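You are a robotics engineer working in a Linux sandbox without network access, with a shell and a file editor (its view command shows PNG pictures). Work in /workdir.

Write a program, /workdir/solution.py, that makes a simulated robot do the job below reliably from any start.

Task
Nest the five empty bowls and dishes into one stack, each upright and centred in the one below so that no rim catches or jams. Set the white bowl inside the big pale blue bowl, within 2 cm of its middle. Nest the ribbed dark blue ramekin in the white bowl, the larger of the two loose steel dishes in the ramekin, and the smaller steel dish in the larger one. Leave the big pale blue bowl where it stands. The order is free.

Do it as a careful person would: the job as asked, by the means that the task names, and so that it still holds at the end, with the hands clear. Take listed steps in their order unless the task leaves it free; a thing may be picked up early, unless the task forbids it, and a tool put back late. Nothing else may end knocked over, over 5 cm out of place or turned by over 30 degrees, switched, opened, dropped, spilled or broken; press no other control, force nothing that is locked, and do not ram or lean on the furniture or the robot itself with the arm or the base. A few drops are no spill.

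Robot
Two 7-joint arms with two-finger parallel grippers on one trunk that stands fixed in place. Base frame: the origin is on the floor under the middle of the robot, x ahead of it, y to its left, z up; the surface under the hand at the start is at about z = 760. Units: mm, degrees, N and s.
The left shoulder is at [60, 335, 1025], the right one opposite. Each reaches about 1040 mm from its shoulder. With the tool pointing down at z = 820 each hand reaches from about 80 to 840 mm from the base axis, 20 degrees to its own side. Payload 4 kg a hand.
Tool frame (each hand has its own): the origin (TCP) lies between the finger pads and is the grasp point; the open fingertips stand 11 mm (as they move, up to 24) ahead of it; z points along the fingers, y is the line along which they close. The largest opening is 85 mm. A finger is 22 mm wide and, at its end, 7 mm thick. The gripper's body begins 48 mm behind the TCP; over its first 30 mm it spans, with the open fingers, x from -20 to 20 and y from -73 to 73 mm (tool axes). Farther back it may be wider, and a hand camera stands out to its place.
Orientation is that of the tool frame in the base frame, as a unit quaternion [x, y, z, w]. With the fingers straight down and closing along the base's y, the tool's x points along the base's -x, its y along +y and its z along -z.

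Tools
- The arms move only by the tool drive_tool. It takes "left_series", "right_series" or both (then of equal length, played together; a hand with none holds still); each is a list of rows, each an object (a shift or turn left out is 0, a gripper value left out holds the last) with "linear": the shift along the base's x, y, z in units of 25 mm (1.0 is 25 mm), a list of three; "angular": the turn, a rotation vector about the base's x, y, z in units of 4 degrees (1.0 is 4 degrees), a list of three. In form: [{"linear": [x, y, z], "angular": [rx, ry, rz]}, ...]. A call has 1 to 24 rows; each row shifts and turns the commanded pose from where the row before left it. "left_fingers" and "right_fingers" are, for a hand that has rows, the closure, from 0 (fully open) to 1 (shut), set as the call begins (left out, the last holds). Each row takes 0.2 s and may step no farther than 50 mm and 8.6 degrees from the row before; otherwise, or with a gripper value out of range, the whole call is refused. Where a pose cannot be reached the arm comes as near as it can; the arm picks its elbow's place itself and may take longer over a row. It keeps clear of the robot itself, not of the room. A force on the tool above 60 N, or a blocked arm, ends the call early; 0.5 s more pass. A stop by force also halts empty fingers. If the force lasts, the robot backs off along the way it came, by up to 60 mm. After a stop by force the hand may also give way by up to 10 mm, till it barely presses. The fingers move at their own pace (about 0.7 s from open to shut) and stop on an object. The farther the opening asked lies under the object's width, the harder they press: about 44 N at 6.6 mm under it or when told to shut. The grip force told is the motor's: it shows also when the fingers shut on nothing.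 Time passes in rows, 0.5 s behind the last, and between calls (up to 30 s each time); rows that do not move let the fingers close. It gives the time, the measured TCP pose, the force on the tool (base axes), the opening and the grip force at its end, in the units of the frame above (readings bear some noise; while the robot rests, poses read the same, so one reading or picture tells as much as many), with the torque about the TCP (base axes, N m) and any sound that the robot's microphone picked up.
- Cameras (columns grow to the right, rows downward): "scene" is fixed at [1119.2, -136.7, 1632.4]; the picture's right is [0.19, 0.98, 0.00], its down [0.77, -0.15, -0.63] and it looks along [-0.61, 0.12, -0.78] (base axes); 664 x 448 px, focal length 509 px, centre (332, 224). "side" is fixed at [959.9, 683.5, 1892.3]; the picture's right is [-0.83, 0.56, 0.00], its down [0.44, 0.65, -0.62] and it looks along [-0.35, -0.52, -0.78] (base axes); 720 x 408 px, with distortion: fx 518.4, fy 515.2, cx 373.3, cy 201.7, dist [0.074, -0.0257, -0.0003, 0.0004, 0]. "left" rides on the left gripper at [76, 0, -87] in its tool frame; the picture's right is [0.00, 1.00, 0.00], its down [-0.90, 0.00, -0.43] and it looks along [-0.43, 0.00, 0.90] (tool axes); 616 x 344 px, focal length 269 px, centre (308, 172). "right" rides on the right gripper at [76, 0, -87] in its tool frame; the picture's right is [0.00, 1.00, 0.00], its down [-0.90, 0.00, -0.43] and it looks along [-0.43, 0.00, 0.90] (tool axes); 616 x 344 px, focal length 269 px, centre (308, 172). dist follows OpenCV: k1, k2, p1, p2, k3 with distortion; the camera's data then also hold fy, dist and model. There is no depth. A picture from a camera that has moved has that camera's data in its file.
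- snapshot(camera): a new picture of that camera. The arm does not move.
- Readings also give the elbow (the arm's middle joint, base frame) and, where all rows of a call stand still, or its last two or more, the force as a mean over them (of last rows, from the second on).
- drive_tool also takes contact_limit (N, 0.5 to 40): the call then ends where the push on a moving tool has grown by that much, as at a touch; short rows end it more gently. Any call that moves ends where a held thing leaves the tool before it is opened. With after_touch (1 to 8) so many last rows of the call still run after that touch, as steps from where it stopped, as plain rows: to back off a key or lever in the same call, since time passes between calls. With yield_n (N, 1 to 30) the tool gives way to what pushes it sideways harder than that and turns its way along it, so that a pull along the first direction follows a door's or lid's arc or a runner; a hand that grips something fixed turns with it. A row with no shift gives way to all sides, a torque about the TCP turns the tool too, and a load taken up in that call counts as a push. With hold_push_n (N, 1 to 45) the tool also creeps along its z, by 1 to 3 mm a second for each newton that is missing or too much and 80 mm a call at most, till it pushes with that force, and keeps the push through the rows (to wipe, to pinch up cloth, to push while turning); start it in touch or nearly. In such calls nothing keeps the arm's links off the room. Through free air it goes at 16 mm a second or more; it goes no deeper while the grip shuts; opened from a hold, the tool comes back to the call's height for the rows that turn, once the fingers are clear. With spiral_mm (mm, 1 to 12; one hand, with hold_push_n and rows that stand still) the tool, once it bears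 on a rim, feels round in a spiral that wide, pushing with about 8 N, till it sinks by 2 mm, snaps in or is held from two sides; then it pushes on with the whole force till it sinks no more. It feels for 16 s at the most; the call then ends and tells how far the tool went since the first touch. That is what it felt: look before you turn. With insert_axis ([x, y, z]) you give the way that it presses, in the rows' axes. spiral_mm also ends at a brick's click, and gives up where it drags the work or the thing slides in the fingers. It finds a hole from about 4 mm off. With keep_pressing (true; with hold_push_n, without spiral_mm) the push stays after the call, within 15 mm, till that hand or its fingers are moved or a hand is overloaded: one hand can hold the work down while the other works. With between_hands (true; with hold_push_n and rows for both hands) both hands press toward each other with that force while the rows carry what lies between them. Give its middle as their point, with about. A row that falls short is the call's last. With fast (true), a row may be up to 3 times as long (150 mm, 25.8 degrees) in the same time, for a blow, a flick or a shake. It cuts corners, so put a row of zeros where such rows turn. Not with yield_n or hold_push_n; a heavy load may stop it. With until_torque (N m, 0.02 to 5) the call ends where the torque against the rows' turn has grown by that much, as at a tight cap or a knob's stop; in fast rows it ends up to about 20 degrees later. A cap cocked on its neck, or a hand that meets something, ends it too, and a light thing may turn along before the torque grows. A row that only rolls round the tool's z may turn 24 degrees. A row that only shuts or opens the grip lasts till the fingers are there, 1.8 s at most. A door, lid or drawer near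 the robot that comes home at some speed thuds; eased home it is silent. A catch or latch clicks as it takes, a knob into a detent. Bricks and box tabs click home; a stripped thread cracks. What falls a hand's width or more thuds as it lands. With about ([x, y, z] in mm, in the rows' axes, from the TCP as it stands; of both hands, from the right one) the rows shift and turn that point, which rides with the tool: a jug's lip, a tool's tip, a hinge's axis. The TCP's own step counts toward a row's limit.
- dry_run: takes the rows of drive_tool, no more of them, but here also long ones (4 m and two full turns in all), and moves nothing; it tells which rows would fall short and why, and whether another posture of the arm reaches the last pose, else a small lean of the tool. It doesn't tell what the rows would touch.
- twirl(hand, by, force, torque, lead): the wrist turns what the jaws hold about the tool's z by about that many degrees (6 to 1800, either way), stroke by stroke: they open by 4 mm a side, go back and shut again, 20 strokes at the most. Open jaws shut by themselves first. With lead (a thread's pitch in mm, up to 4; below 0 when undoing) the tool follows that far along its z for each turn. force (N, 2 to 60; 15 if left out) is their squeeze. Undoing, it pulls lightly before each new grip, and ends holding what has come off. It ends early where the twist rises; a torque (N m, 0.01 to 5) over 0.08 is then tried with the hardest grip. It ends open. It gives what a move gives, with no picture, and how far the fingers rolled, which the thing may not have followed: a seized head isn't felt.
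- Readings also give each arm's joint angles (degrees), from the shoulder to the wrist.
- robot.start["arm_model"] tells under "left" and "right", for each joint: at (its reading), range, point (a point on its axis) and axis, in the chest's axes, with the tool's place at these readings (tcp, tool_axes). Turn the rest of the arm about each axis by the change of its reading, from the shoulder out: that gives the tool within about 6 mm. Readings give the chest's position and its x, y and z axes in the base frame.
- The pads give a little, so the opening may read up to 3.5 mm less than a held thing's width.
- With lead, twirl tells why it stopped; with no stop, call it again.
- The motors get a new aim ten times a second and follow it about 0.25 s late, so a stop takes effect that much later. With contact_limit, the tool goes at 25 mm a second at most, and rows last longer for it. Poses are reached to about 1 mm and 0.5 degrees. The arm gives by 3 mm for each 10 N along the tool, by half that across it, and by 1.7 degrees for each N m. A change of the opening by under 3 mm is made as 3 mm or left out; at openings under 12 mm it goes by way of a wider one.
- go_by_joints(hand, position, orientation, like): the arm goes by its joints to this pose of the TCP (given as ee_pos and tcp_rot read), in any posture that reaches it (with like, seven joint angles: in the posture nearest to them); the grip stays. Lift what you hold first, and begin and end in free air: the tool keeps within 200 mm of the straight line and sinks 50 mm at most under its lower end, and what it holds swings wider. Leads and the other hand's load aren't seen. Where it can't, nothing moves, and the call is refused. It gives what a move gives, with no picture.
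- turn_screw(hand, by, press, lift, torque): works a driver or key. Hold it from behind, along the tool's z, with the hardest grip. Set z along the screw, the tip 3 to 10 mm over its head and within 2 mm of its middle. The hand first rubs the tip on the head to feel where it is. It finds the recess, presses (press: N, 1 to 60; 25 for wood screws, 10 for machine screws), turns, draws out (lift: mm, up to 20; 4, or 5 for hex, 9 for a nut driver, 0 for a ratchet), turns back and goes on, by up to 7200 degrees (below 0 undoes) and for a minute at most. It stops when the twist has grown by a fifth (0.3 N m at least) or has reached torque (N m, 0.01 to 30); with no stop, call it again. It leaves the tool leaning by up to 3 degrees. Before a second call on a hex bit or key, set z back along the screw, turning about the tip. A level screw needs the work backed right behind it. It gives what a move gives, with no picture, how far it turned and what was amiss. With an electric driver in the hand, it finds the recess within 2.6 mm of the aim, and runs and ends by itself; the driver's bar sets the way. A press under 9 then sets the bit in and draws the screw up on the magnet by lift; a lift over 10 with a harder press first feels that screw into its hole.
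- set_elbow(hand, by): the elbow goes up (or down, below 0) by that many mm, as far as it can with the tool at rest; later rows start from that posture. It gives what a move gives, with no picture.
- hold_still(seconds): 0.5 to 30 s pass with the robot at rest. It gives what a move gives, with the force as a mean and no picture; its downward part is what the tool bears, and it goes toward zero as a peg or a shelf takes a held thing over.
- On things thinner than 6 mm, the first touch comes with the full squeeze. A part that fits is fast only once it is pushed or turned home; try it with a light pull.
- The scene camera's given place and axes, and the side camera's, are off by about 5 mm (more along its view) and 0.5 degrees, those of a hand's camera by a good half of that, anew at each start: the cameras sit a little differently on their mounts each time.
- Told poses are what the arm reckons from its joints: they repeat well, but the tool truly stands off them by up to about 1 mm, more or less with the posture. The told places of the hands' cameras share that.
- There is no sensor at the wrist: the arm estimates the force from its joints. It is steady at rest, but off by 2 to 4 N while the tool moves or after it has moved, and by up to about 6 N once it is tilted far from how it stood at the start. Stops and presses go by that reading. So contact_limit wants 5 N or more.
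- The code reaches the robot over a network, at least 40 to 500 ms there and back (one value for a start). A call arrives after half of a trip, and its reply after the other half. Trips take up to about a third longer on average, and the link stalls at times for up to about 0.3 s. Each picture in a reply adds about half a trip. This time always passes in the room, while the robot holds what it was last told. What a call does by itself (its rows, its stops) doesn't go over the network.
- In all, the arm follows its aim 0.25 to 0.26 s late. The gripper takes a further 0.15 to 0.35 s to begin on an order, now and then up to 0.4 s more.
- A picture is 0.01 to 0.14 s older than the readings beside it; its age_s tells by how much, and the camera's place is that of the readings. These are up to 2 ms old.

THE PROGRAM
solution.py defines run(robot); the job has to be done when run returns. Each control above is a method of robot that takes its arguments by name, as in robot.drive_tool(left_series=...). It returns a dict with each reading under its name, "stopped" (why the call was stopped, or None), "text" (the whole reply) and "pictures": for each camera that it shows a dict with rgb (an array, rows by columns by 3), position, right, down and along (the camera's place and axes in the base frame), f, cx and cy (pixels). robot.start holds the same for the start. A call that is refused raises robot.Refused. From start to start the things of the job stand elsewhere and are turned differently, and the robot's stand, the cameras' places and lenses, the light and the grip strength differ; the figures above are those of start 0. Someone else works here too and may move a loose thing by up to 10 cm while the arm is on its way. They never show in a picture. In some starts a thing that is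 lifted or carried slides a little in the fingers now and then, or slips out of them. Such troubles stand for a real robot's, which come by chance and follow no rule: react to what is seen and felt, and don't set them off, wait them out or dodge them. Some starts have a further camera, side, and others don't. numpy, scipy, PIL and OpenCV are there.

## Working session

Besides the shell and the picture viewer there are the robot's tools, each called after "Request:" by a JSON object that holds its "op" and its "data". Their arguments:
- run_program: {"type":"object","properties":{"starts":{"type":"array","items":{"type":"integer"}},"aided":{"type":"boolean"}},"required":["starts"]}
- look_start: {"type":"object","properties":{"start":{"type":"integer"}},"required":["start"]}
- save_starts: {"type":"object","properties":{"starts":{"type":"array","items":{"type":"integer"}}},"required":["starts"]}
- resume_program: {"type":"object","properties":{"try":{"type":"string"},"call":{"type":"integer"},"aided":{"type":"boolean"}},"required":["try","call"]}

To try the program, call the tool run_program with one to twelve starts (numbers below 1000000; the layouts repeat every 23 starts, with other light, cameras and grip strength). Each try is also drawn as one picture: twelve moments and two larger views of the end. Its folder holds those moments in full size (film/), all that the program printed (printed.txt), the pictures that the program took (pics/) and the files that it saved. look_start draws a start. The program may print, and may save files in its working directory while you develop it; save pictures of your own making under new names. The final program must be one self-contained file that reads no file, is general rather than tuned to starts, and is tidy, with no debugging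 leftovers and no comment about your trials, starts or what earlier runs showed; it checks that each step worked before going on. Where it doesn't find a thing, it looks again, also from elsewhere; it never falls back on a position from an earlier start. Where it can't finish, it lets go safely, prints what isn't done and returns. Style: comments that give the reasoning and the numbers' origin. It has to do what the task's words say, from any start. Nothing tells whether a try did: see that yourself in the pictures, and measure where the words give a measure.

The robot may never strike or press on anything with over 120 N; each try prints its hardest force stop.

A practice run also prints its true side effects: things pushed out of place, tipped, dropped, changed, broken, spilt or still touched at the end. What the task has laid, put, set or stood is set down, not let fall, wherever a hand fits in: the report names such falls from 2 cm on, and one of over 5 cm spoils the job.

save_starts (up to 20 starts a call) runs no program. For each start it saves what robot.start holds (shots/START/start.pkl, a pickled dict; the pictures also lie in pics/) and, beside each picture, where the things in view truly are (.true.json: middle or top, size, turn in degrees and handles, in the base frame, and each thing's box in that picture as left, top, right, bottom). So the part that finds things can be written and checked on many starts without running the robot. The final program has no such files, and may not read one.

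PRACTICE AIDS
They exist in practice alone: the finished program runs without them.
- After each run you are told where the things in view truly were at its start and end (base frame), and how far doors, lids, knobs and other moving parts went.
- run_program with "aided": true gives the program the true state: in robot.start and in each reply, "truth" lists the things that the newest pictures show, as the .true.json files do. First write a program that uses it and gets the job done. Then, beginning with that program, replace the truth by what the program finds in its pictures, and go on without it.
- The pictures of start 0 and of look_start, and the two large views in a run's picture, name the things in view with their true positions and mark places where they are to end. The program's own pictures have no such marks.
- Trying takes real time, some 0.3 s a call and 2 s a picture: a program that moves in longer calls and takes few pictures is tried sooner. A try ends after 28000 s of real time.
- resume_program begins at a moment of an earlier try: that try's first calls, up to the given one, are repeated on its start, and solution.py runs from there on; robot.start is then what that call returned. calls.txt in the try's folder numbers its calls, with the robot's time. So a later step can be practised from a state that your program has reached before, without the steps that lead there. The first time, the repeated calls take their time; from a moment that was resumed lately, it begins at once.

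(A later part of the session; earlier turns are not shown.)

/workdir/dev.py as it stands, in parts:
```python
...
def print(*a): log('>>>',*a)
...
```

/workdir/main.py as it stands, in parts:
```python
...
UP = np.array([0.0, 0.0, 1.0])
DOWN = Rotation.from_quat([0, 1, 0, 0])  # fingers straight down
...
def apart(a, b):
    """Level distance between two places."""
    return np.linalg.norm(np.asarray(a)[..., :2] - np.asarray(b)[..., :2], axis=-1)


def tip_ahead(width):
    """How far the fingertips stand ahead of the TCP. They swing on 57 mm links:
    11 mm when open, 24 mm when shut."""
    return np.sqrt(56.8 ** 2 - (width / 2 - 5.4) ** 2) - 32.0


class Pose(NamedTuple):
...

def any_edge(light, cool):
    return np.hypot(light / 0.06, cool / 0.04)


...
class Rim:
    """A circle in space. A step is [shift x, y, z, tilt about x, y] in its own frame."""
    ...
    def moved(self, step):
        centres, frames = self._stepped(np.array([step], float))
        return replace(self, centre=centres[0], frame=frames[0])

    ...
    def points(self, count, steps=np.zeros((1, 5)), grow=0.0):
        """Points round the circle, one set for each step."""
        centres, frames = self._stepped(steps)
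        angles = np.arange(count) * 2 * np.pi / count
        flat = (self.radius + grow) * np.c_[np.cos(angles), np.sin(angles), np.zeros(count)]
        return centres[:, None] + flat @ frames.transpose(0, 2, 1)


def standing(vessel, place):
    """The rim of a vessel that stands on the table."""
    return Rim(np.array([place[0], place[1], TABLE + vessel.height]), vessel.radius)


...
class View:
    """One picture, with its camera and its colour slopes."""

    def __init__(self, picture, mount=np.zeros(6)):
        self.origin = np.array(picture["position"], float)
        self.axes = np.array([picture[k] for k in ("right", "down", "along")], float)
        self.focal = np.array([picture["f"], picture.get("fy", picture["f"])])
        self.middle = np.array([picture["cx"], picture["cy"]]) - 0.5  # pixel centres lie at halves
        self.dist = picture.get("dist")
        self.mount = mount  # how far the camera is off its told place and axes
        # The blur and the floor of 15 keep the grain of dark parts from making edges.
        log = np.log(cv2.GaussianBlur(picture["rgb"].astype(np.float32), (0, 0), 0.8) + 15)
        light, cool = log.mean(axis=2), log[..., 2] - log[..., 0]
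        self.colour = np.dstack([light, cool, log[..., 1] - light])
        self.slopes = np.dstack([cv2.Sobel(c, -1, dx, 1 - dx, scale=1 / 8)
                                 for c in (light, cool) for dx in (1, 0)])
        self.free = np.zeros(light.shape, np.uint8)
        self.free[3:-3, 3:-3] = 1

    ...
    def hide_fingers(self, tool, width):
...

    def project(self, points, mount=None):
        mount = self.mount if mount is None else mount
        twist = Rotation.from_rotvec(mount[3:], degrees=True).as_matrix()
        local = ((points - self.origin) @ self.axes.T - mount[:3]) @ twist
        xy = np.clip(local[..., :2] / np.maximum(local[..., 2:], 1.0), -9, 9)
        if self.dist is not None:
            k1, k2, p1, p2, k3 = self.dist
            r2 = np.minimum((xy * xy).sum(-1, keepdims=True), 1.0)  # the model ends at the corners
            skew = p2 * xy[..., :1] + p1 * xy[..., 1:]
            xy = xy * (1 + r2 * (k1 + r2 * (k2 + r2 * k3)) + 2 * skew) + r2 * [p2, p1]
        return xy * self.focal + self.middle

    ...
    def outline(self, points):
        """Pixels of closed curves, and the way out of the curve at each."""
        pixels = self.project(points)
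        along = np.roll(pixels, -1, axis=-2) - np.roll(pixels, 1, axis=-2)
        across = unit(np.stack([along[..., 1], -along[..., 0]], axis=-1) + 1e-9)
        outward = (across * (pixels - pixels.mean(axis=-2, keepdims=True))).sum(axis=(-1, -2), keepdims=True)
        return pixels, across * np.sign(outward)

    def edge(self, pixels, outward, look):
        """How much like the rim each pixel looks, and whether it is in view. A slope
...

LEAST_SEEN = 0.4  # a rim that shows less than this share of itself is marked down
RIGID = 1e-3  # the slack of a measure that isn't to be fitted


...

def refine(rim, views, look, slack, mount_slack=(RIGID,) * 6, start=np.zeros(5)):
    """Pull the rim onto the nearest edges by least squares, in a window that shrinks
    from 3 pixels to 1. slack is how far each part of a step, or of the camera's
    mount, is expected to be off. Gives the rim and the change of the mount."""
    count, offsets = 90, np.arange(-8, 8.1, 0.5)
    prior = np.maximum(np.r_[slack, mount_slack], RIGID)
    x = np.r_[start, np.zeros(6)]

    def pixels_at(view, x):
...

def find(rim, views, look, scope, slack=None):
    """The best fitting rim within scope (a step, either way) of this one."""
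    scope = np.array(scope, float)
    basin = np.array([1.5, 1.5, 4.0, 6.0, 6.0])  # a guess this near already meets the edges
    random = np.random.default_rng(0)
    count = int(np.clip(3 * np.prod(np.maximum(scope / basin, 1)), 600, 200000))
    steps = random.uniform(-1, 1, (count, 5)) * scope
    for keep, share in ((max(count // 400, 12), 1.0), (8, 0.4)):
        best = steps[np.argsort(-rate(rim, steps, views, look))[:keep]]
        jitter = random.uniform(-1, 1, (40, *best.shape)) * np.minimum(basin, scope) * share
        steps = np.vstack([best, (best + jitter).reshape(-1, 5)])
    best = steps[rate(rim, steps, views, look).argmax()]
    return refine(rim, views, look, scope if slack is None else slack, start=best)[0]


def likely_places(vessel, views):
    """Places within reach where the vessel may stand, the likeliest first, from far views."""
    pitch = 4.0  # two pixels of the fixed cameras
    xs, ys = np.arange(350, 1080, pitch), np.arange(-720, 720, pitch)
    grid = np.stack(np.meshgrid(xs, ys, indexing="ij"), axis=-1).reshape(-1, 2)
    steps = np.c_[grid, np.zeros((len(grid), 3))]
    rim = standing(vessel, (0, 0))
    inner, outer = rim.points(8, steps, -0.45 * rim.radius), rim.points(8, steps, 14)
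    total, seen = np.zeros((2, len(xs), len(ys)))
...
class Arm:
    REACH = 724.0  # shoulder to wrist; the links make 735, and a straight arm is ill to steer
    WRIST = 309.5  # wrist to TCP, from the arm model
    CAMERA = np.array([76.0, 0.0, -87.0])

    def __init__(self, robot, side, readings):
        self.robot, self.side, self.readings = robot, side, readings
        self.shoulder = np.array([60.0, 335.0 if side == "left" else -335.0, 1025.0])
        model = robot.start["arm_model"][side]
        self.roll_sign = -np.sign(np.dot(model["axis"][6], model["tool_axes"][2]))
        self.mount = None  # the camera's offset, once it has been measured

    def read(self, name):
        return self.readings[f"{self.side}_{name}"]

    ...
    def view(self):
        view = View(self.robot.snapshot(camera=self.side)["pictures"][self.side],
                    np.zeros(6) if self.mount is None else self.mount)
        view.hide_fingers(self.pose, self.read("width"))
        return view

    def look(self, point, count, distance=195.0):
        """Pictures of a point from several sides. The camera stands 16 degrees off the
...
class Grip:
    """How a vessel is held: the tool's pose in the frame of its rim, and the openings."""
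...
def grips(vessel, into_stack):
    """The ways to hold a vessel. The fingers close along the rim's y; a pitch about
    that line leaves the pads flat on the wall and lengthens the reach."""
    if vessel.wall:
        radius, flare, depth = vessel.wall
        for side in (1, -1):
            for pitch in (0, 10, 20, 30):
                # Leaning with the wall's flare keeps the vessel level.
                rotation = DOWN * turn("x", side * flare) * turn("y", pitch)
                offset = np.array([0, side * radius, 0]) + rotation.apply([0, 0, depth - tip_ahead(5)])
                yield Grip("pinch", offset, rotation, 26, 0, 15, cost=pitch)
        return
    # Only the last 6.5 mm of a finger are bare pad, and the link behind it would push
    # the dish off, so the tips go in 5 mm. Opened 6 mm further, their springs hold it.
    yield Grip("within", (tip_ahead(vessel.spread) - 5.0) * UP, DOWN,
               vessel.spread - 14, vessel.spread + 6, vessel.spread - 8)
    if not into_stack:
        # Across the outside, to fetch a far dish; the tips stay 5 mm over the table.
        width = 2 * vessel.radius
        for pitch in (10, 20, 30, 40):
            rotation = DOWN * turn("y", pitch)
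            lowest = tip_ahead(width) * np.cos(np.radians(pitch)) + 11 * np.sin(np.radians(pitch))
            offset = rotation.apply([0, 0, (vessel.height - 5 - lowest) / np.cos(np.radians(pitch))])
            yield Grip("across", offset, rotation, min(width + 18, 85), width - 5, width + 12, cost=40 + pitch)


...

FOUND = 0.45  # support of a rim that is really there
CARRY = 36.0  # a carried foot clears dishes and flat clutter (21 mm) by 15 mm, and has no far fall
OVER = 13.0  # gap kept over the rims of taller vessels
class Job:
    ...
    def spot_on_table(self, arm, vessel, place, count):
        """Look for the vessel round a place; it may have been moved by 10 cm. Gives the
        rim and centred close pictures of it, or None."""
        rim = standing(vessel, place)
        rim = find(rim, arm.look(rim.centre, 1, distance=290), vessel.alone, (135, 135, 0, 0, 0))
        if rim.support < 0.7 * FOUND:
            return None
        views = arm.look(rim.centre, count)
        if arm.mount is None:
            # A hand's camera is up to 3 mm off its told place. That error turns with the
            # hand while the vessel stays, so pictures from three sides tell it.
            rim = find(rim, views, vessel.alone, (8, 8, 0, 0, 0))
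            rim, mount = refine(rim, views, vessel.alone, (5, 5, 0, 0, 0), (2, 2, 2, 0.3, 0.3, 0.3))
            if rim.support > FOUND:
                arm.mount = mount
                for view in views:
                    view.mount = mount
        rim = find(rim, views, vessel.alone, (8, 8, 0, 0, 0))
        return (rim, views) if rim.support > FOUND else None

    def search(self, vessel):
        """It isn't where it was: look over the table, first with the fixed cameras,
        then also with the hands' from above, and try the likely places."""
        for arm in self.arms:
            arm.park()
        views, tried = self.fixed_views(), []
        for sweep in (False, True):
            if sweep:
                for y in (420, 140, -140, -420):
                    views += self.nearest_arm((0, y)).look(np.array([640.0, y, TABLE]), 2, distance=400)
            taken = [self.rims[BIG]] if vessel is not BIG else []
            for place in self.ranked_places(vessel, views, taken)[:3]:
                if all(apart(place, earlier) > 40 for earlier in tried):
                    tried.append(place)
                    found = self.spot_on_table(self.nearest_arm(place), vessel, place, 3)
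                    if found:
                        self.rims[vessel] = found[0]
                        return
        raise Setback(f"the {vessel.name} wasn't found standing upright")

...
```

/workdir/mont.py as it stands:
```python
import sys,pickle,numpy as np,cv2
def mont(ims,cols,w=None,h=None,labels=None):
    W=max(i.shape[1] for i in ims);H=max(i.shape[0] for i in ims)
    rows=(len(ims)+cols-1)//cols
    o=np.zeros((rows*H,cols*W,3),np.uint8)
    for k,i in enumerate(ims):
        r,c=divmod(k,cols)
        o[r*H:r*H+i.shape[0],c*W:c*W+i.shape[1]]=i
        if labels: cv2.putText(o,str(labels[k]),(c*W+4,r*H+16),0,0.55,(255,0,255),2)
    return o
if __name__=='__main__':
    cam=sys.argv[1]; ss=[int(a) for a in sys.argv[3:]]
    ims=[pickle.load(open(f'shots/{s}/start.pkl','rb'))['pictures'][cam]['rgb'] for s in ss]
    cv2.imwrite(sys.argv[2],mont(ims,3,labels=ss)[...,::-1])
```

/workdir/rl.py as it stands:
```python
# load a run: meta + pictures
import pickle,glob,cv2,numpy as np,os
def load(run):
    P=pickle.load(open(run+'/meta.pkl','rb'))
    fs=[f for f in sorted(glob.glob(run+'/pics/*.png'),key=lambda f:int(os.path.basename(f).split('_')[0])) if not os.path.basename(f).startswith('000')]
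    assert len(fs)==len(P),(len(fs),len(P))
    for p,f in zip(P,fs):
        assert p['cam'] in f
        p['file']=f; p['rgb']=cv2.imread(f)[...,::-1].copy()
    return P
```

View /workdir/v/a.png

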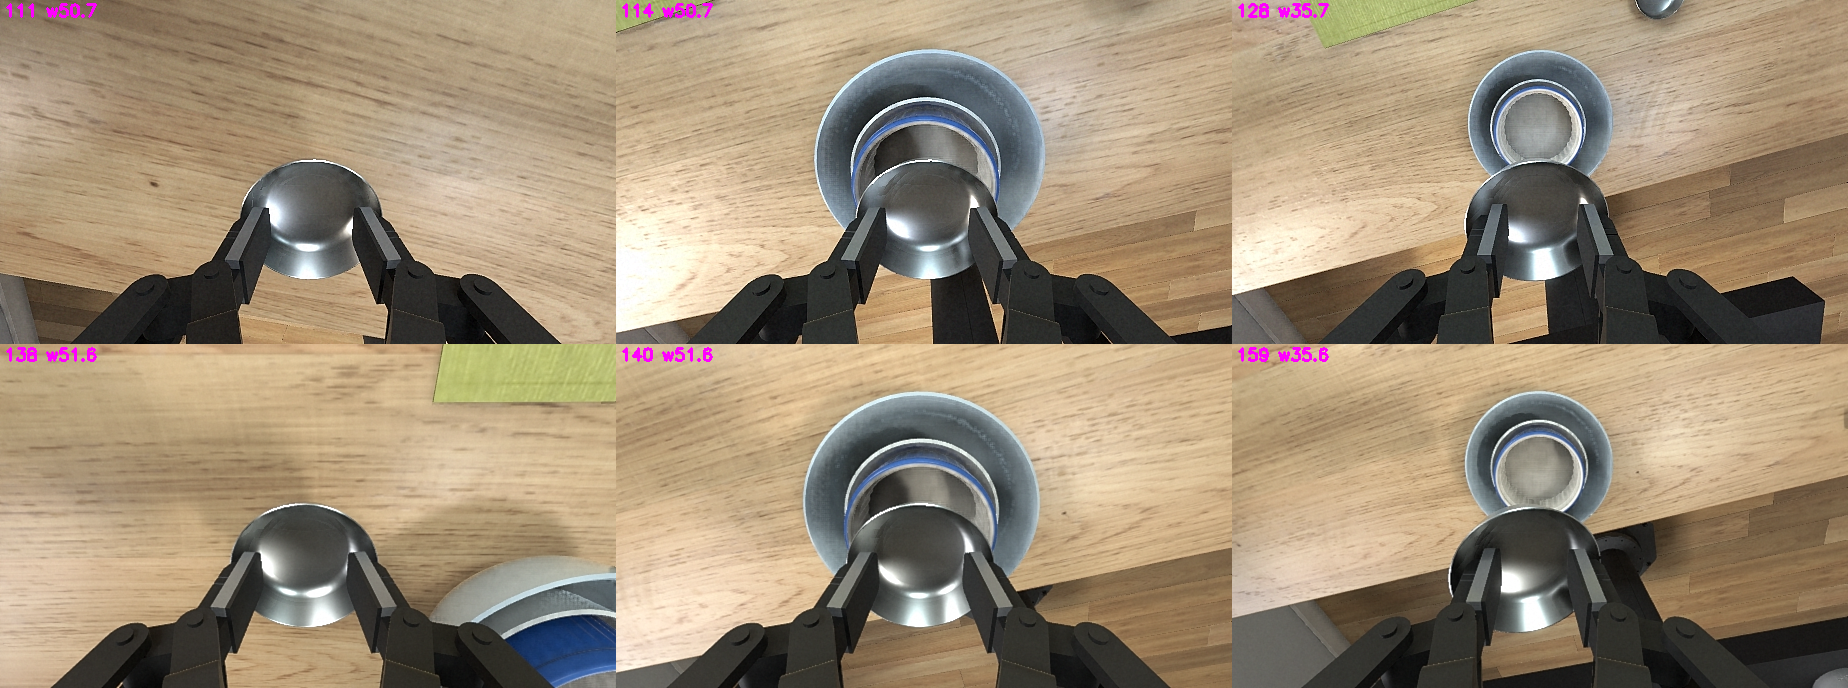

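```bash
cd /workdir && grep -E '#(7[5-9]|8[0-9]|9[0-9]|10[0-4]) ' runs/010_start15/log.txt | cut -c1-170; grep -h mount runs/010_*/log.txt | awk '{$1="";$2="";print}' | sort | uniq; grep -hE 'spot_on_table wash bowl pic (0|3) ' runs/010*/log.txt | cut -c1-150; python3 - <<'E'
import rl,cv2,numpy as np
from mont import mont
ims=[];L=[]
for run,ns in (('runs/010_start15',range(75,89)),):
    P=rl.load(run)
    for p in P:
        if p['n'] in ns and p['cam'] in('left','right'): ims.append(p['rgb']);L.append('%d %s'%(p['n'],p['cam']))
cv2.imwrite('v/a.png',mont(ims,3,labels=L)[...,::-1])
E
```

```text
139.9 #77   find spot_on_table wash bowl pic 23 x1 scope 135 sup 0.20 c [677.1 -46.6 816. ] tilt 0.0 err [3.1 2.4 0. ] ttilt 0
139.9 #77 spot_on_table right mount None
149.1 #82   find spot_on_table wash bowl pic 26 x1 scope 135 sup 0.36 c [675.1 -43.9 816. ] tilt 0.0 err [1.1 5.1 0. ] ttilt 0
160.4 #88   find spot_on_table wash bowl pic 29 x3 scope 8 sup 0.27 c [675.3 -46.7 816. ] tilt 0.0 err [1.3 2.3 0. ] ttilt 0
160.4 #88   find spot_on_table wash bowl pic 29 x3 scope 8 sup 0.94 c [674.6 -48.8 816. ] tilt 0.0 err [0.6 0.2 0. ] ttilt 0
160.4 #88 spot_on_table right mount [-0.9  0.2  7.4 -0.1  0.   0. ]
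160.4 #88 >>> Setback with the ramekin: the big pale blue bowl wasn't where it had been.
163.2 #90   find spot_on_table wash bowl pic 30 x1 scope 135 sup 0.80 c [675.3 -48.9 816. ] tilt 0.0 err [1.3 0.1 0. ] ttilt 0
174.5 #96   find spot_on_table wash bowl pic 33 x3 scope 8 sup 0.94 c [674.6 -48.9 816. ] tilt 0.0 err [0.6 0.1 0. ] ttilt 0
174.5 #96 spot_on_table right mount [-0.9  0.2  7.4 -0.1  0.   0. ]
174.5 #96   find inspect rice bowl pic 33 x3 scope 5 sup 0.98 c [675.2 -49.4 813.3] tilt 0.1 err [0.3 0.5 0.3] ttilt 0
177.7 #98   find spot_on_table ramekin pic 34 x1 scope 135 sup 0.81 c [ 596.5 -317.   806. ] tilt 0.0 err [ 0.5  0.  -0. ] ttilt 0
184.7 #102   find spot_on_table ramekin pic 36 x2 scope 8 sup 0.82 c [ 596.5 -317.   806. ] tilt 0.0 err [ 0.5 -0.   0. ] ttilt 0
184.7 #102 spot_on_table right mount [-0.9  0.2  7.4 -0.1  0.   0. ]
188.8 #104    truth ramekin -> [610.0, -379.0, 783.0] tilt 0
188.8 #104   find pick_up ramekin pic 37 x1 scope 5 sup 0.02 c [ 601.2 -318.7  806. ] tilt 0.0 err [-8.8 60.3  0. ] ttilt 0
188.8 #104 >>> Setback with the ramekin: the ramekin has been moved.
  spot_on_table left mount [ 1.4 -1.9 3.8 0.1 0.1 0. ]
  spot_on_table left mount [-0.5 1.4 1.7 -0.1 -0. 0. ]
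  spot_on_table left mount [-1.2 -1.7 -0.5 0.1 -0.1 -0. ]
  spot_on_table right mount None
  spot_on_table right mount [ 2.2 -2.1 4. 0. 0.2 0. ]
  spot_on_table right mount [-0.9 0.2 7.4 -0.1 0. 0. ]
  spot_on_table right mount [-1.5 -3. 0.7 0.2 -0. 0. ]
 12.0 #3   find spot_on_table wash bowl pic 0 x1 scope 135 sup 0.59 c [624.1 -54.7 816. ] tilt 0.0 err [ 1.1 -2.7  0. ] ttilt 0
 23.8 #9   find spot_on_table wash bowl pic 3 x3 scope 8 sup 0.27 c [620.1 -49.7 816. ] tilt 0.0 err [-2.9  2.3  0. ] ttilt 0
 23.8 #9   find spot_on_table wash bowl pic 3 x3 scope 8 sup 0.96 c [622.  -52.4 816. ] tilt 0.0 err [-1.  -0.4  0. ] ttilt 0
 11.2 #3   find spot_on_table wash bowl pic 0 x1 scope 135 sup 0.70 c [672.8 -52.6 816. ] tilt 0.0 err [-1.2 -3.6  0. ] ttilt 0
 22.5 #9   find spot_on_table wash bowl pic 3 x3 scope 8 sup 0.37 c [675.  -50.6 816. ] tilt 0.0 err [ 1.  -1.6  0. ] ttilt 0
 22.5 #9   find spot_on_table wash bowl pic 3 x3 scope 8 sup 0.94 c [674.  -50.1 816. ] tilt 0.0 err [ 0.  -1.1  0. ] ttilt 0
 12.8 #3   find spot_on_table wash bowl pic 0 x1 scope 135 sup 0.43 c [663.4 131.6 816. ] tilt 0.0 err [-0.6  0.6  0. ] ttilt 0
 23.6 #9   find spot_on_table wash bowl pic 3 x3 scope 8 sup 0.27 c [663.5 130.5 816. ] tilt 0.0 err [-0.5 -0.5  0. ] ttilt 0
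 23.6 #9   find spot_on_table wash bowl pic 3 x3 scope 8 sup 0.95 c [663.9 130.3 816. ] tilt 0.0 err [-0.1 -0.7  0. ] ttilt 0
```

View /workdir/v/a.png

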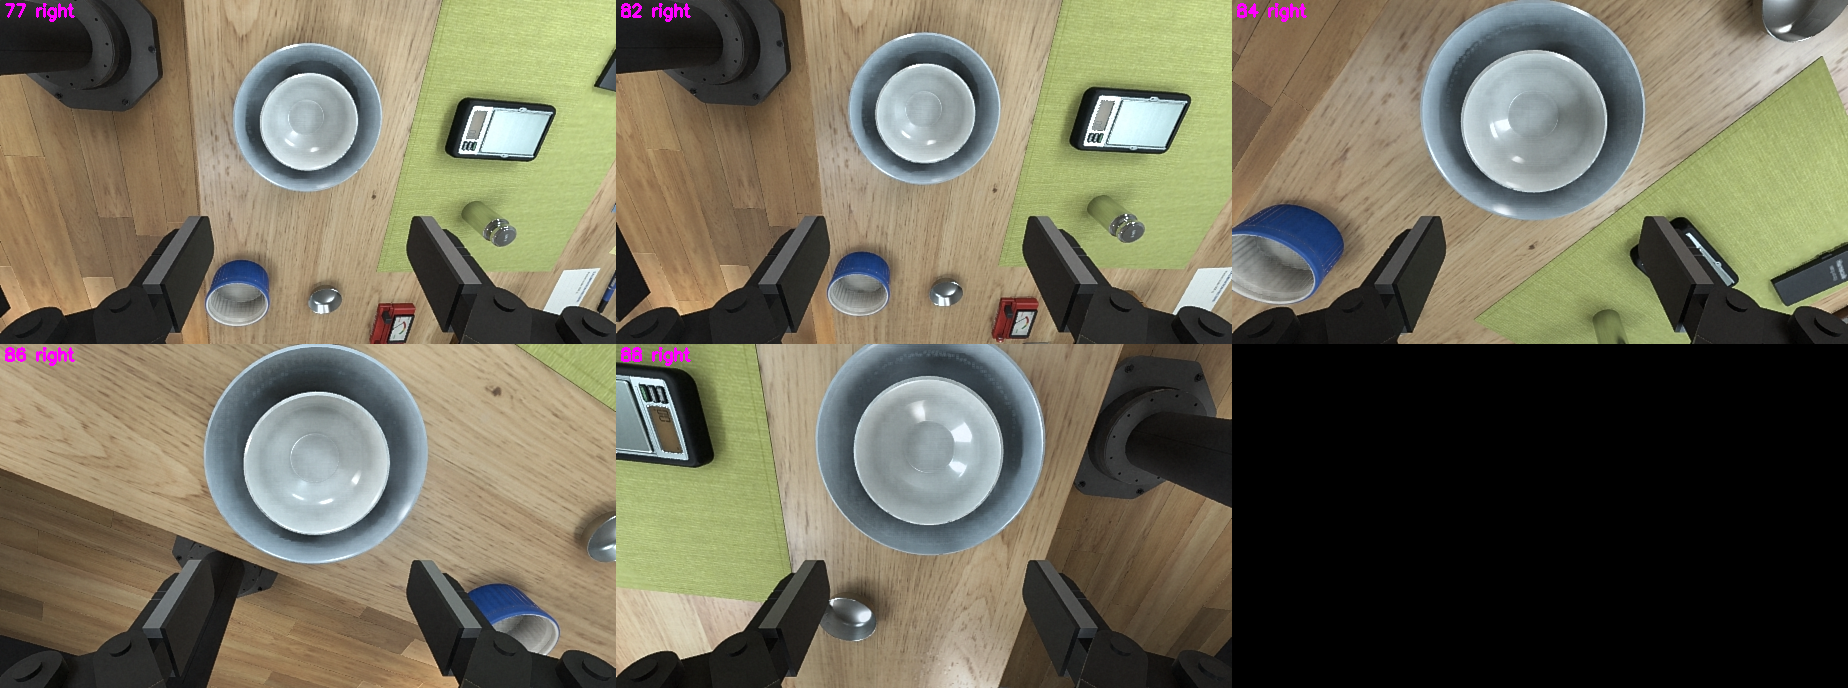

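```bash
cd /workdir && sed -n 5,32p runs/010_start1/log.txt | cut -c1-150; python3 - <<'E'
import pickle,numpy as np
from scipy.spatial.transform import Rotation as R
o=[]
for s in range(40):
    st=pickle.load(open(f'shots/{s}/start.pkl','rb'))
    for h in('left','right'):
        p=st['pictures'][h]; r=R.from_quat(st[h+'_tcp_rot'])
        o.append(np.r_[r.inv().apply(np.array(p['position'])-st[h+'_ee_pos']),r.inv().apply(p['along']),p['f'],p['cx'],p['cy'],p['rgb'].shape[:2],p.get('dist') is not None])
o=np.array(o);np.set_printoptions(suppress=True,precision=2,linewidth=150);print(o.min(0));print(o.max(0))
import rl
for p in rl.load('runs/010_start1')[7:12]:
    print(p['n'],[(t['name'],t.get('centre')) for t in p['truth'] if 'bowl' in t['name']])
E
```

```text
 27.0 #11   find spot_on_table rice bowl pic 4 x1 scope 135 sup 0.89 c [663.5 109.3 806. ] tilt 0.0 err [-0.5 -0.7  0. ] ttilt 0
 34.4 #15   find spot_on_table rice bowl pic 6 x2 scope 8 sup 0.96 c [663.1 109.4 806. ] tilt 0.0 err [-0.9 -0.6  0. ] ttilt 0
 34.4 #15 spot_on_table right mount [-1.5 -3.   0.7  0.2 -0.   0. ]
 37.1 #17   find pick_up rice bowl pic 7 x1 scope 5 sup 0.71 c [662.4 109.4 806. ] tilt 0.0 err [-1.6 -0.6 -0. ] ttilt 0
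 44.4 #21 settle [ 0.2 -0.6 -0. ]
 46.5 #22 set_fingers 0 -> 4.5 g 38.8 F [1.2, -0.8, 1.2] z 814.6 roll 231 stretch 644
 48.6 #24    truth rice bowl -> [662.0, 108.0, 818.0] tilt 0
 48.6 #24   find check_hold rice bowl pic 8 x1 scope 8 sup 0.92 c [662.  106.9 838.8] tilt 0.3 err [-0.1 -1.1 -2.2] ttilt 0
 48.6 #24 check_hold pinch [ -1.7 -51.9  10.8] [-17.  -0.  -0.]
 52.4 #26    truth rice bowl -> [622.0, -50.0, 854.0] tilt 0
 52.4 #26   find check_hold rice bowl pic 9 x1 scope 8 sup 0.75 c [622.2 -54.  874.9] tilt 1.4 err [-0.  -3.5 -2. ] ttilt 0
 52.4 #26 check_hold pinch [ -3.9 -52.4   9.9] [-17.7  -1.5  -0.2]
 52.4 #26   find follow_stack wash bowl pic 9 x1 scope 5 sup 0.91 c [621.9 -52.6 816. ] tilt 0.0 err [-1.1 -0.6  0. ] ttilt 0
 60.5 #29 settle [ 0.1  0.5 -0.1]
 61.9 #30 step_down z 826.0 F [-0.6, -1.6, -0.2] w 4.5
 63.2 #31 step_down z 824.8 F [-0.5, -1.8, 0.1] w 4.5
 64.5 #32 step_down z 823.5 F [-0.6, -1.7, 0.1] w 4.5
 65.8 #33 step_down z 823.0 F [-0.7, -1.7, 0.1] w 4.5
 67.1 #34 step_down z 821.7 F [-0.4, -2.5, 0.4] w 4.5
 68.4 #35 step_down z 821.7 F [-0.6, -2.7, 1.1] w 4.5
 69.8 #36 step_down z 821.5 F [-0.5, -2.7, 3.1] w 4.5
 71.7 #37 set_fingers 15 -> 14.7 g 0.0 F [1.8, -3.0, 2.1] z 819.9 roll 240 stretch 518
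 77.2 #41    truth rice bowl -> [620.0, -49.0, 790.0] tilt 0
 77.2 #41   find spot_on_table wash bowl pic 10 x1 scope 135 sup 0.92 c [618.9 -51.1 816. ] tilt 0.0 err [-1.1  0.9  0. ] ttilt 0
 89.2 #47   find spot_on_table wash bowl pic 13 x3 scope 8 sup 0.94 c [618.8 -52.  816. ] tilt 0.0 err [-1.2  0.   0. ] ttilt 0
 89.2 #47 spot_on_table right mount [-1.5 -3.   0.7  0.2 -0.   0. ]
 89.2 #47   find in_stack rice bowl pic 13 x3 scope 8 sup 0.98 c [618.6 -49.1 813.1] tilt 0.3 err [-1.3 -0.1  0.1] ttilt 0
 89.2 #47 >>> The white bowl sits in the big pale blue bowl.
[ 75.65  -1.18 -87.86  -0.43  -0.     0.9  268.9  308.   172.   344.   616.     0.  ]
[ 77.4    0.8  -86.6   -0.43   0.     0.9  268.9  308.   172.   344.   616.     0.  ]
17 [('rice bowl', [664.0, 110.0, 783.0]), ('wash bowl', None), ('wash bowl', [623.0, -52.0, 788.0])]
24 [('rice bowl', [662.0, 108.0, 818.0]), ('wash bowl', None), ('wash bowl', [623.0, -52.0, 788.0])]
26 [('rice bowl', [622.0, -50.0, 854.0]), ('wash bowl', None), ('wash bowl', [623.0, -52.0, 788.0])]
41 [('rice bowl', [620.0, -49.0, 790.0]), ('wash bowl', None), ('wash bowl', [620.0, -52.0, 788.0])]
43 [('rice bowl', [620.0, -49.0, 790.0]), ('wash bowl', None), ('wash bowl', [620.0, -52.0, 788.0])]
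```

```bash
cd /workdir && cat > ov.py <<'E'
# overlay the finds of a run's pictures:  ov.py run n1 n2 ... -> v/a.png
import sys,rl,cv2,numpy as np,importlib
from mont import mont
import main as M
def draw(p,finds,z=2,crop=True):
    v=M.View(p); im=cv2.resize(p['rgb'],None,fx=z,fy=z,interpolation=cv2.INTER_CUBIC); c=None
    for f in finds:
        m=np.asarray(f['mount'])
        if hasattr(v,'mount'): v.mount=m
        else: v.origin=np.array(p['position'])+m[:3]@v.axes
        px=(v.project(M.Rim(f['centre'],f['radius'],f['frame']).points(60)[0])+.5)*z
        for q in px: cv2.circle(im,(int(q[0]),int(q[1])),1,(255,0,0) if c is None else (0,255,0),-1)
        if c is None: c=px.mean(0)
    if crop and c is not None:
        x=int(np.clip(c[0]-300,0,im.shape[1]-600));y=int(np.clip(c[1]-250,0,im.shape[0]-500)); im=im[y:y+500,x:x+600]
    return im
if __name__=='__main__':
    ims=[];L=[]
    for a in sys.argv[1:]:
        if not a.isdigit(): P=rl.load(a if a.startswith('runs') else 'runs/'+a); continue
        for p in P:
            if p['n']==int(a): ims.append(draw(p,p.get('finds',[])));L.append('%s %s'%(a,p['tag']))
    cv2.imwrite('v/a.png',mont(ims,3,labels=L)[...,::-1])
E
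python3 ov.py 010_start1 24 26 010_start21 21 23 010_start15 51 53
```

```text
(no output)
```

View /workdir/v/a.png

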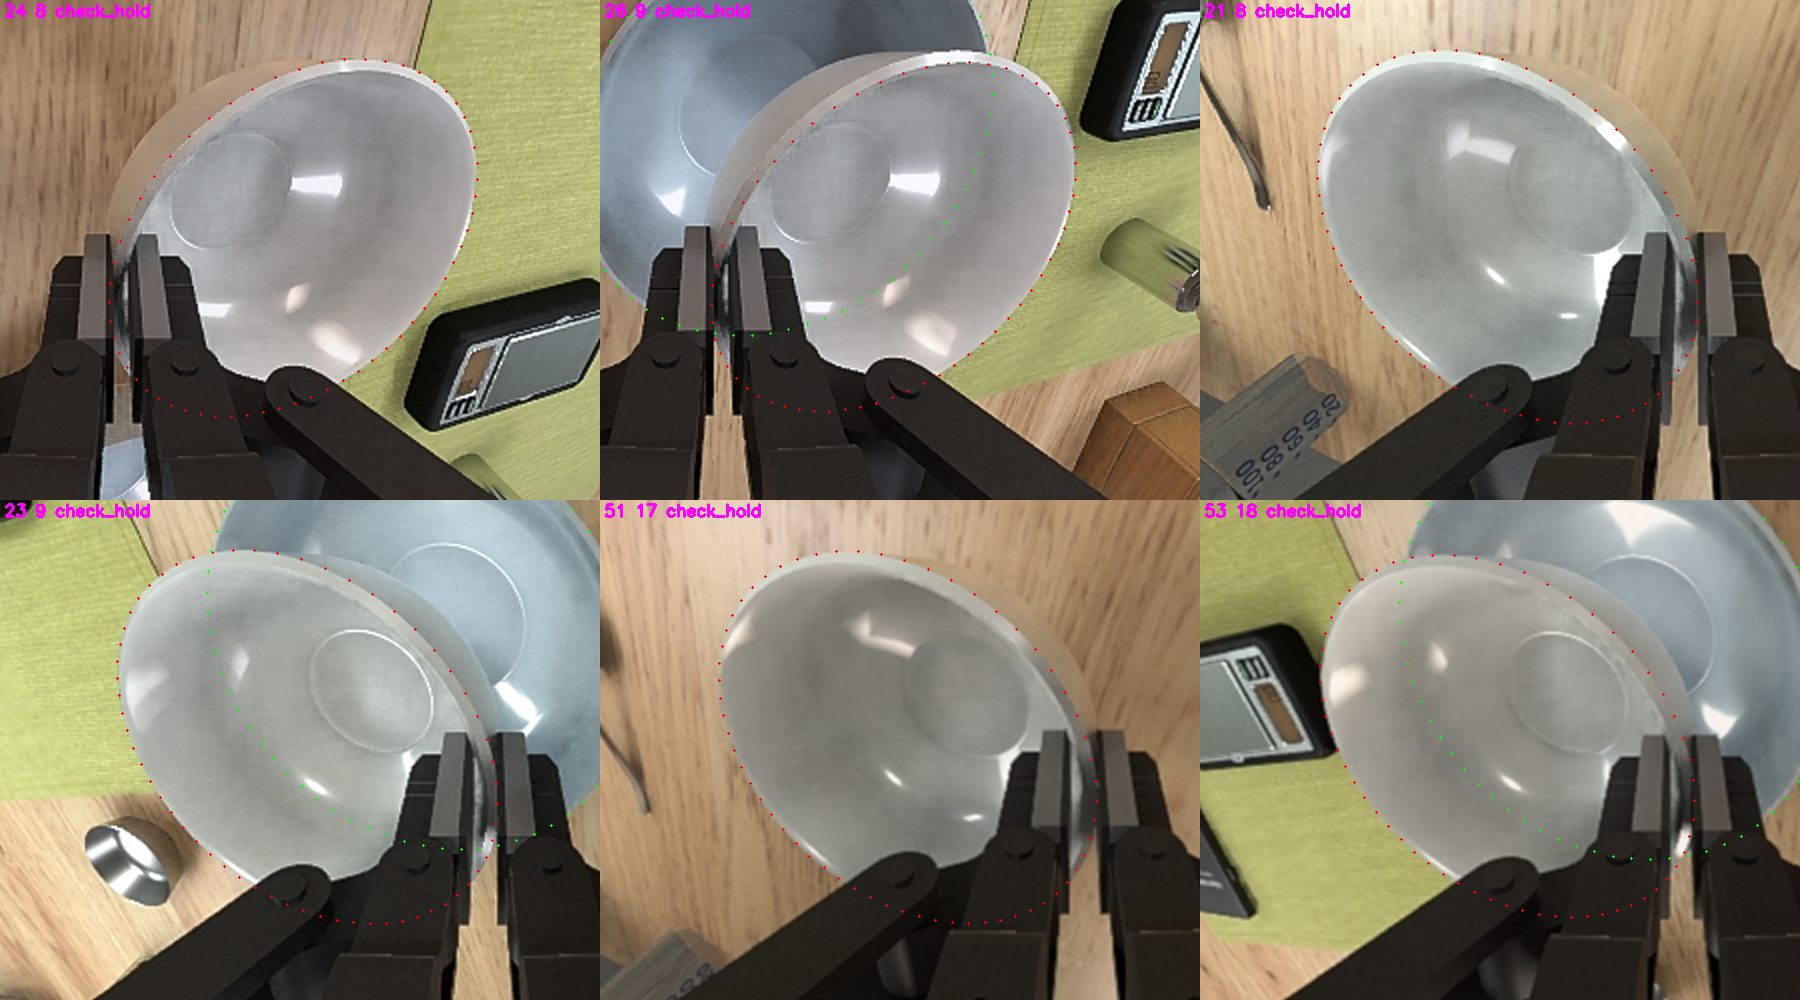

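```bash
cd /workdir && cp main.py main_v1.py && python3 - <<'E'
s=open('main.py').read()
def rep(a,b,n=1):
    global s
    assert s.count(a)==n,(a,s.count(a)); s=s.replace(a,b)
rep('''    def __init__(self, picture, mount=np.zeros(6)):
        self.origin = np.array(picture["position"], float)
''','''    def __init__(self, picture, mount=np.zeros(3)):
        self.origin = np.array(picture["position"], float)
''')
rep("self.mount = mount  # how far the camera is off its told place and axes","self.mount = mount  # how far the camera is off its told place, in its own axes")
rep('''    def project(self, points, mount=None):
        mount = self.mount if mount is None else mount
        twist = Rotation.from_rotvec(mount[3:], degrees=True).as_matrix()
        local = ((points - self.origin) @ self.axes.T - mount[:3]) @ twist
''','''    def project(self, points):
        local = (points - self.origin) @ self.axes.T - self.mount
''')
rep('''RIGID = 1e-3  # the slack of a measure that isn't to be fitted
''','')
a=s.index("def refine("); b=s.index("def find(")
s=s[:a]+'''def refine(rim, step, views, look, slack):
    """Pull the rim from this step onto the nearest edges by least squares, in a window
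    that shrinks from 3 pixels to 1. slack is how large each part of a step is likely to be."""
    count, offsets = 90, np.arange(-8, 8.1, 0.5)
    slack = np.maximum(slack, 1e-3)
    for window in np.geomspace(3.0, 0.9, 7):
        rows, gaps, hits, seen = [np.diag(1 / slack)], [-step / slack], 0.0, 0
        for view in views:
            pixels, outward = view.outline(rim.points(count, step[None])[0])
            strength, free = view.edge(pixels[:, None] + offsets[:, None] * outward[:, None], outward[:, None], look)
            free = free[:, np.abs(offsets) <= 2].all(axis=1)
            before, here, after = strength[:, :-2], strength[:, 1:-1], strength[:, 2:]
            bend = np.maximum(2 * here - before - after, 1e-6)
            where = offsets[1:-1] + 0.25 * np.clip((after - before) / bend, -1, 1)  # top of a parabola
            peak = (here > before) & (here >= after) & free[:, None]
            vote = peak * np.tanh(here) ** 2 * np.exp(-0.5 * (where / window) ** 2)
            weight, gap = vote.max(axis=1), where[np.arange(count), vote.argmax(axis=1)]
            nudged = view.project(rim.points(count, step + 0.1 * np.eye(5)))
            slope = ((nudged - pixels) * outward).sum(-1).T / 0.1
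            trust = np.sqrt(weight) / 2.0  # neighbours err alike, so each counts as 2 pixels of noise
            rows.append(slope * trust[:, None])
            gaps.append(gap * trust)
            hits, seen = hits + weight.sum(), seen + free.sum()
        step = step + np.linalg.lstsq(np.vstack(rows), np.concatenate(gaps), rcond=None)[0]
    return replace(rim.moved(step), support=hits / max(seen, LEAST_SEEN * count * len(views)))


'''+s[b:]
rep("return refine(rim, views, look, scope if slack is None else slack, start=best)[0]","return refine(rim, best, views, look, scope if slack is None else slack)")
rep('''def likely_places(''','''def camera_offset(rim, views, look):
    """How far a hand's camera is off its told place (some 3 mm, more along its view).
    That error turns with the hand while the rim stays, at its known height, so
    pictures from three sides tell it. None if the rim isn't seen in them all."""
    seen = [find(rim, [view], look, (15, 15, 15, 0, 0)) for view in views]
    if min(one.support for one in seen) < FOUND:
        return None
    terms = np.vstack([np.c_[np.eye(3, 2), -view.axes.T] for view in views])
    misses = np.concatenate([one.centre - rim.centre for one in seen])
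    return np.linalg.lstsq(terms, misses, rcond=None)[0][2:]


def likely_places(''')
rep('''FOUND = 0.45  # support of a rim that is really there
''','')
rep('''LEAST_SEEN = 0.4''','''FOUND = 0.45  # support of a rim that is really there
LEAST_SEEN = 0.4''')
rep("np.zeros(6) if self.mount is None","np.zeros(3) if self.mount is None")
rep('''def any_edge(light, cool):
    return np.hypot(light / 0.06, cool / 0.04)
''','''def on_anything(light, cool):
    """A lip is lit from above, so outward it gets darker or the tint changes; where it
    gets brighter, that is the lip's inner edge."""
    return np.hypot(np.minimum(light, 0) / 0.06, cool / 0.04)
''')
s=s.replace("any_edge","on_anything")
a=s.index("        rim = standing(vessel, place)\n        rim = find(rim, arm.look"); b=s.index("    def search(")
s=s[:a]+'''        rim = standing(vessel, place)
        doubt = 12 if arm.mount is None else 0  # how far the camera may be off along its view
        rim = find(rim, arm.look(rim.centre, 1, distance=290), vessel.alone, (135, 135, doubt, 0, 0))
        if rim.support < 0.8 * FOUND or apart(rim.centre, arm.shoulder) > Arm.FARTHEST:
            return None
        rim = standing(vessel, rim.centre)
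        views = arm.look(rim.centre, count)
        if arm.mount is None:
            arm.mount = camera_offset(rim, views, vessel.alone)
            if arm.mount is None:
                return None
            for view in views:
                view.mount = arm.mount
        rim = find(rim, views, vessel.alone, (12, 12, 0, 0, 0))
        return (rim, views) if rim.support > FOUND else None

'''+s[b:]
rep('''    WRIST = 309.5''','''    FARTHEST = 980.0  # level distance at which a hand that leans 60 degrees still gets to the table
    WRIST = 309.5''')
rep("for pitch in (10, 20, 30, 40):","for pitch in range(10, 61, 10):")
rep('''    # the dish off, so the tips go in 5 mm. Opened 6 mm further, their springs hold it.
    yield Grip("within", (tip_ahead(vessel.spread) - 5.0) * UP, DOWN,
               vessel.spread - 14, vessel.spread + 6, vessel.spread - 8)''','''    # the dish off, so the tips go in 5 mm. Opened 6 mm further, their springs hold it.
    # The links stand 15 mm outside the pads: at an opening of 14 they can't wedge in a dish.
    yield Grip("within", (tip_ahead(vessel.spread) - 5.0) * UP, DOWN, vessel.spread - 14, vessel.spread + 6, 14)''')
open('main.py','w').write(s)
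E
cat > t3.py <<'E'
# radius vs mount from far + close views, all vessels on the table
import rl,glob,numpy as np,main as M
from dataclasses import replace
np.set_printoptions(precision=2,suppress=True)
NM={'wash bowl':M.BIG,'rice bowl':M.WHITE,'ramekin':M.RAMEKIN,'weighing dish':M.LARGE,'small weighing dish':M.SMALL}
def view(p):
    v=M.View(p); h=p['cam']; v.hide_fingers(M.Pose(np.array(p['st'][h+'_ee_pos']),M.Rotation.from_quat(p['st'][h+'_tcp_rot'])),p['st'][h+'_width']); return v
if __name__=='__main__':
  res={}
  for run in sorted(glob.glob('runs/009*')+glob.glob('runs/010*')):
    P=rl.load(run)
    for i,p in enumerate(P):
        for f in p.get('finds',[])[-1:]+p.get('finds',[])[:1]:
            if f['who']=='spot_on_table' and f['nv']>1 and f['sup']>.6:
                V=NM[f['n']]; ps=P[i-f['nv']:i+1]; r=M.standing(V,f['centre'])
                fits=[M.find(r,[view(q)],V.alone,(12,12,14,0,0)) for q in ps]
                if min(x.support for x in fits)<.5: continue
                d=np.array([np.array(q['position'])[2]-r.centre[2] for q in ps]); z=np.array([x.centre[2]-r.centre[2] for x in fits])
                k=(z[0]-z[1:].mean())/(d[0]-d[1:].mean())
                res.setdefault(f['n'],[]).append(V.radius/(1-k)); break
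  for n,v in res.items(): print(n,len(v),np.median(v).round(2),np.std(v).round(2))
E
python3 t3.py
```

```text
wash bowl 39 78.61 0.57
rice bowl 5 52.94 0.41
ramekin 5 41.44 0.39
weighing dish 6 33.02 0.51
small weighing dish 1 25.82 0.0
```

```bash
cd /workdir && cat > t4.py <<'E'
import rl,glob,sys,numpy as np,main as M
from dataclasses import replace
from t3 import NM,view
H={'wash bowl':56,'rice bowl':46,'ramekin':46,'weighing dish':21,'small weighing dish':17}
RAD=dict(zip(H,map(float,sys.argv[1].split(','))))
res={};ms=[]
for run in sorted(sum([glob.glob('runs/'+a) for a in sys.argv[2:]],[])):
    P=rl.load(run); mount={}
    for i,p in enumerate(P):
        if p['cam'] not in('left','right'): continue
        done=set()
        for f in p.get('finds',[])[::-1]:
            if (f['who'],f['n']) in done: continue
            done.add((f['who'],f['n']))
            V=replace(NM[f['n']],radius=RAD[f['n']]); ps=P[i+1-f['nv']:i+1]
            T=[t for t in p['truth'] or [] if t['name']==f['n'] and 'centre' in t]
            if not T or f['sup']<.5: continue
            T=T[0]; vs=[view(q) for q in ps]
            if p['cam'] not in mount:
                if f['nv']==3 and f['n']=='wash bowl':
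                    mount[p['cam']]=M.camera_offset(M.standing(V,f['centre']),vs,V.alone); ms.append(mount[p['cam']])
                else: continue
            for v in vs: v.mount=mount[p['cam']]
            r=M.Rim(f['c0'],V.radius,f['f0'])
            if f['who']=='spot_on_table' and f['nv']>1:
                g=M.find(M.standing(V,f['centre']),vs,V.alone,(8,8,0,0,0))
                z=np.mean([M.find(g,[v],V.alone,(4,4,8,0,0)).centre[2]-g.centre[2] for v in vs])
            elif f['who']=='check_hold': g=M.find(r,vs,V.held,f['scope'],f['slack']); z=0
            elif f['who'] in('in_stack','inspect'): g=M.find(r,vs,V.nested,f['scope']); z=0
            else: continue
            e=g.centre-g.axis*H[f['n']]/2-T['centre']
            if np.abs(e).max()>8: continue
            res.setdefault((f['who'],f['n']),[]).append([np.hypot(*e[:2]),e[2]+z,g.tilt-T['tilt'],g.support])
print(np.array(ms).round(1).tolist())
for k,v in sorted(res.items()):
    v=np.array(v); print('%-14s %-20s n%2d xy mean %.1f max %.1f | z %.1f sd %.1f | dtilt %.1f max %.1f | sup %.2f min %.2f'%(*k,len(v),v[:,0].mean(),v[:,0].max(),v[:,1].mean(),v[:,1].std(),v[:,2].mean(),v[:,2].max(),v[:,3].mean(),v[:,3].min()))
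E
python3 t4.py 77,51.5,42.3,33.6,27.5 '009*' '010*'; python3 t4.py 78,52,42.3,33.6,27.5 '009*' '010*'
```

```text
[[-0.2, 3.0, 6.8], [-0.2, -0.5, 2.2], [-1.7, -3.8, 0.7], [-1.8, -1.9, -0.6], [-0.6, 1.7, 1.7], [-0.8, 0.7, 7.6], [1.6, -2.4, 3.8], [3.1, -2.1, 4.0]]
check_hold     ramekin              n 8 xy mean 0.8 max 1.1 | z -0.3 sd 1.0 | dtilt 0.2 max 1.6 | sup 0.86 min 0.76
check_hold     rice bowl            n 8 xy mean 0.7 max 1.6 | z -2.2 sd 0.4 | dtilt 0.4 max 1.0 | sup 0.82 min 0.69
check_hold     small weighing dish  n 2 xy mean 0.6 max 0.6 | z -1.7 sd 0.3 | dtilt -0.5 max -0.1 | sup 0.79 min 0.78
check_hold     weighing dish        n12 xy mean 1.1 max 2.5 | z -2.1 sd 0.5 | dtilt 0.6 max 1.7 | sup 0.79 min 0.57
in_stack       ramekin              n 4 xy mean 0.7 max 0.9 | z 1.3 sd 0.3 | dtilt 0.8 max 1.0 | sup 0.91 min 0.85
in_stack       rice bowl            n 4 xy mean 0.8 max 1.3 | z 0.1 sd 0.3 | dtilt 0.3 max 0.4 | sup 0.96 min 0.92
in_stack       small weighing dish  n 1 xy mean 1.1 max 1.1 | z 1.1 sd 0.0 | dtilt -0.4 max -0.4 | sup 0.83 min 0.83
in_stack       weighing dish        n 2 xy mean 0.9 max 1.0 | z 0.3 sd 0.0 | dtilt -0.2 max -0.2 | sup 0.88 min 0.82
inspect        ramekin              n19 xy mean 1.0 max 1.4 | z 1.7 sd 0.3 | dtilt 0.4 max 1.2 | sup 0.79 min 0.60
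inspect        rice bowl            n 9 xy mean 1.1 max 1.8 | z 1.6 sd 1.6 | dtilt 2.3 max 7.0 | sup 0.74 min 0.51
inspect        weighing dish        n 2 xy mean 0.7 max 0.8 | z 0.6 sd 0.3 | dtilt -0.2 max -0.2 | sup 0.83 min 0.74
spot_on_table  ramekin              n 5 xy mean 0.6 max 0.9 | z -0.1 sd 0.5 | dtilt 0.0 max 0.0 | sup 0.83 min 0.77
spot_on_table  rice bowl            n 5 xy mean 0.9 max 1.2 | z 0.2 sd 0.1 | dtilt 0.0 max 0.0 | sup 0.94 min 0.87
spot_on_table  small weighing dish  n 1 xy mean 0.7 max 0.7 | z 1.4 sd 0.0 | dtilt 0.0 max 0.0 | sup 0.80 min 0.80
spot_on_table  wash bowl            n42 xy mean 0.8 max 1.4 | z -0.0 sd 0.1 | dtilt 0.0 max 0.0 | sup 0.88 min 0.72
spot_on_table  weighing dish        n 6 xy mean 1.1 max 1.4 | z -1.7 sd 1.0 | dtilt 0.0 max 0.0 | sup 0.77 min 0.61
[[-0.2, 3.4, 4.3], [-0.2, -0.1, -0.3], [-1.7, -3.4, -1.8], [-1.8, -1.5, -3.1], [-0.6, 2.2, -0.7], [-0.8, 1.1, 5.2], [1.6, -2.0, 1.4], [3.2, -1.7, 1.6]]
check_hold     ramekin              n 8 xy mean 1.0 max 1.5 | z 1.7 sd 1.0 | dtilt 0.2 max 1.5 | sup 0.86 min 0.77
check_hold     rice bowl            n 8 xy mean 0.8 max 1.7 | z -0.8 sd 0.4 | dtilt 0.4 max 1.0 | sup 0.82 min 0.69
check_hold     small weighing dish  n 2 xy mean 0.5 max 0.5 | z -1.0 sd 0.2 | dtilt -0.1 max 0.3 | sup 0.79 min 0.75
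check_hold     weighing dish        n12 xy mean 1.1 max 3.1 | z -0.8 sd 0.6 | dtilt 1.1 max 2.9 | sup 0.80 min 0.54
in_stack       ramekin              n 4 xy mean 0.6 max 0.9 | z 2.8 sd 0.2 | dtilt 0.0 max 0.5 | sup 0.80 min 0.75
in_stack       rice bowl            n 4 xy mean 0.8 max 1.3 | z 0.5 sd 0.2 | dtilt 0.3 max 0.6 | sup 0.93 min 0.85
in_stack       small weighing dish  n 1 xy mean 1.1 max 1.1 | z 2.2 sd 0.0 | dtilt 0.2 max 0.2 | sup 0.64 min 0.64
in_stack       weighing dish        n 2 xy mean 0.8 max 0.9 | z 1.5 sd 0.1 | dtilt -0.2 max 0.4 | sup 0.74 min 0.67
inspect        ramekin              n19 xy mean 0.8 max 1.2 | z 3.4 sd 0.3 | dtilt 1.2 max 3.9 | sup 0.68 min 0.47
inspect        rice bowl            n 9 xy mean 1.0 max 2.2 | z 2.0 sd 1.4 | dtilt 1.8 max 4.7 | sup 0.75 min 0.52
inspect        weighing dish        n 2 xy mean 0.7 max 0.8 | z 1.8 sd 0.4 | dtilt 0.0 max 0.1 | sup 0.69 min 0.56
spot_on_table  ramekin              n 5 xy mean 0.6 max 1.0 | z 2.2 sd 0.5 | dtilt 0.0 max 0.0 | sup 0.66 min 0.57
spot_on_table  rice bowl            n 5 xy mean 0.9 max 1.2 | z 0.8 sd 0.1 | dtilt 0.0 max 0.0 | sup 0.89 min 0.85
spot_on_table  small weighing dish  n 1 xy mean 0.9 max 0.9 | z 3.7 sd 0.0 | dtilt 0.0 max 0.0 | sup 0.71 min 0.71
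spot_on_table  wash bowl            n42 xy mean 0.8 max 1.4 | z -0.0 sd 0.1 | dtilt 0.0 max 0.0 | sup 0.88 min 0.72
spot_on_table  weighing dish        n 6 xy mean 1.0 max 1.4 | z 0.6 sd 1.0 | dtilt 0.0 max 0.0 | sup 0.78 min 0.74
```

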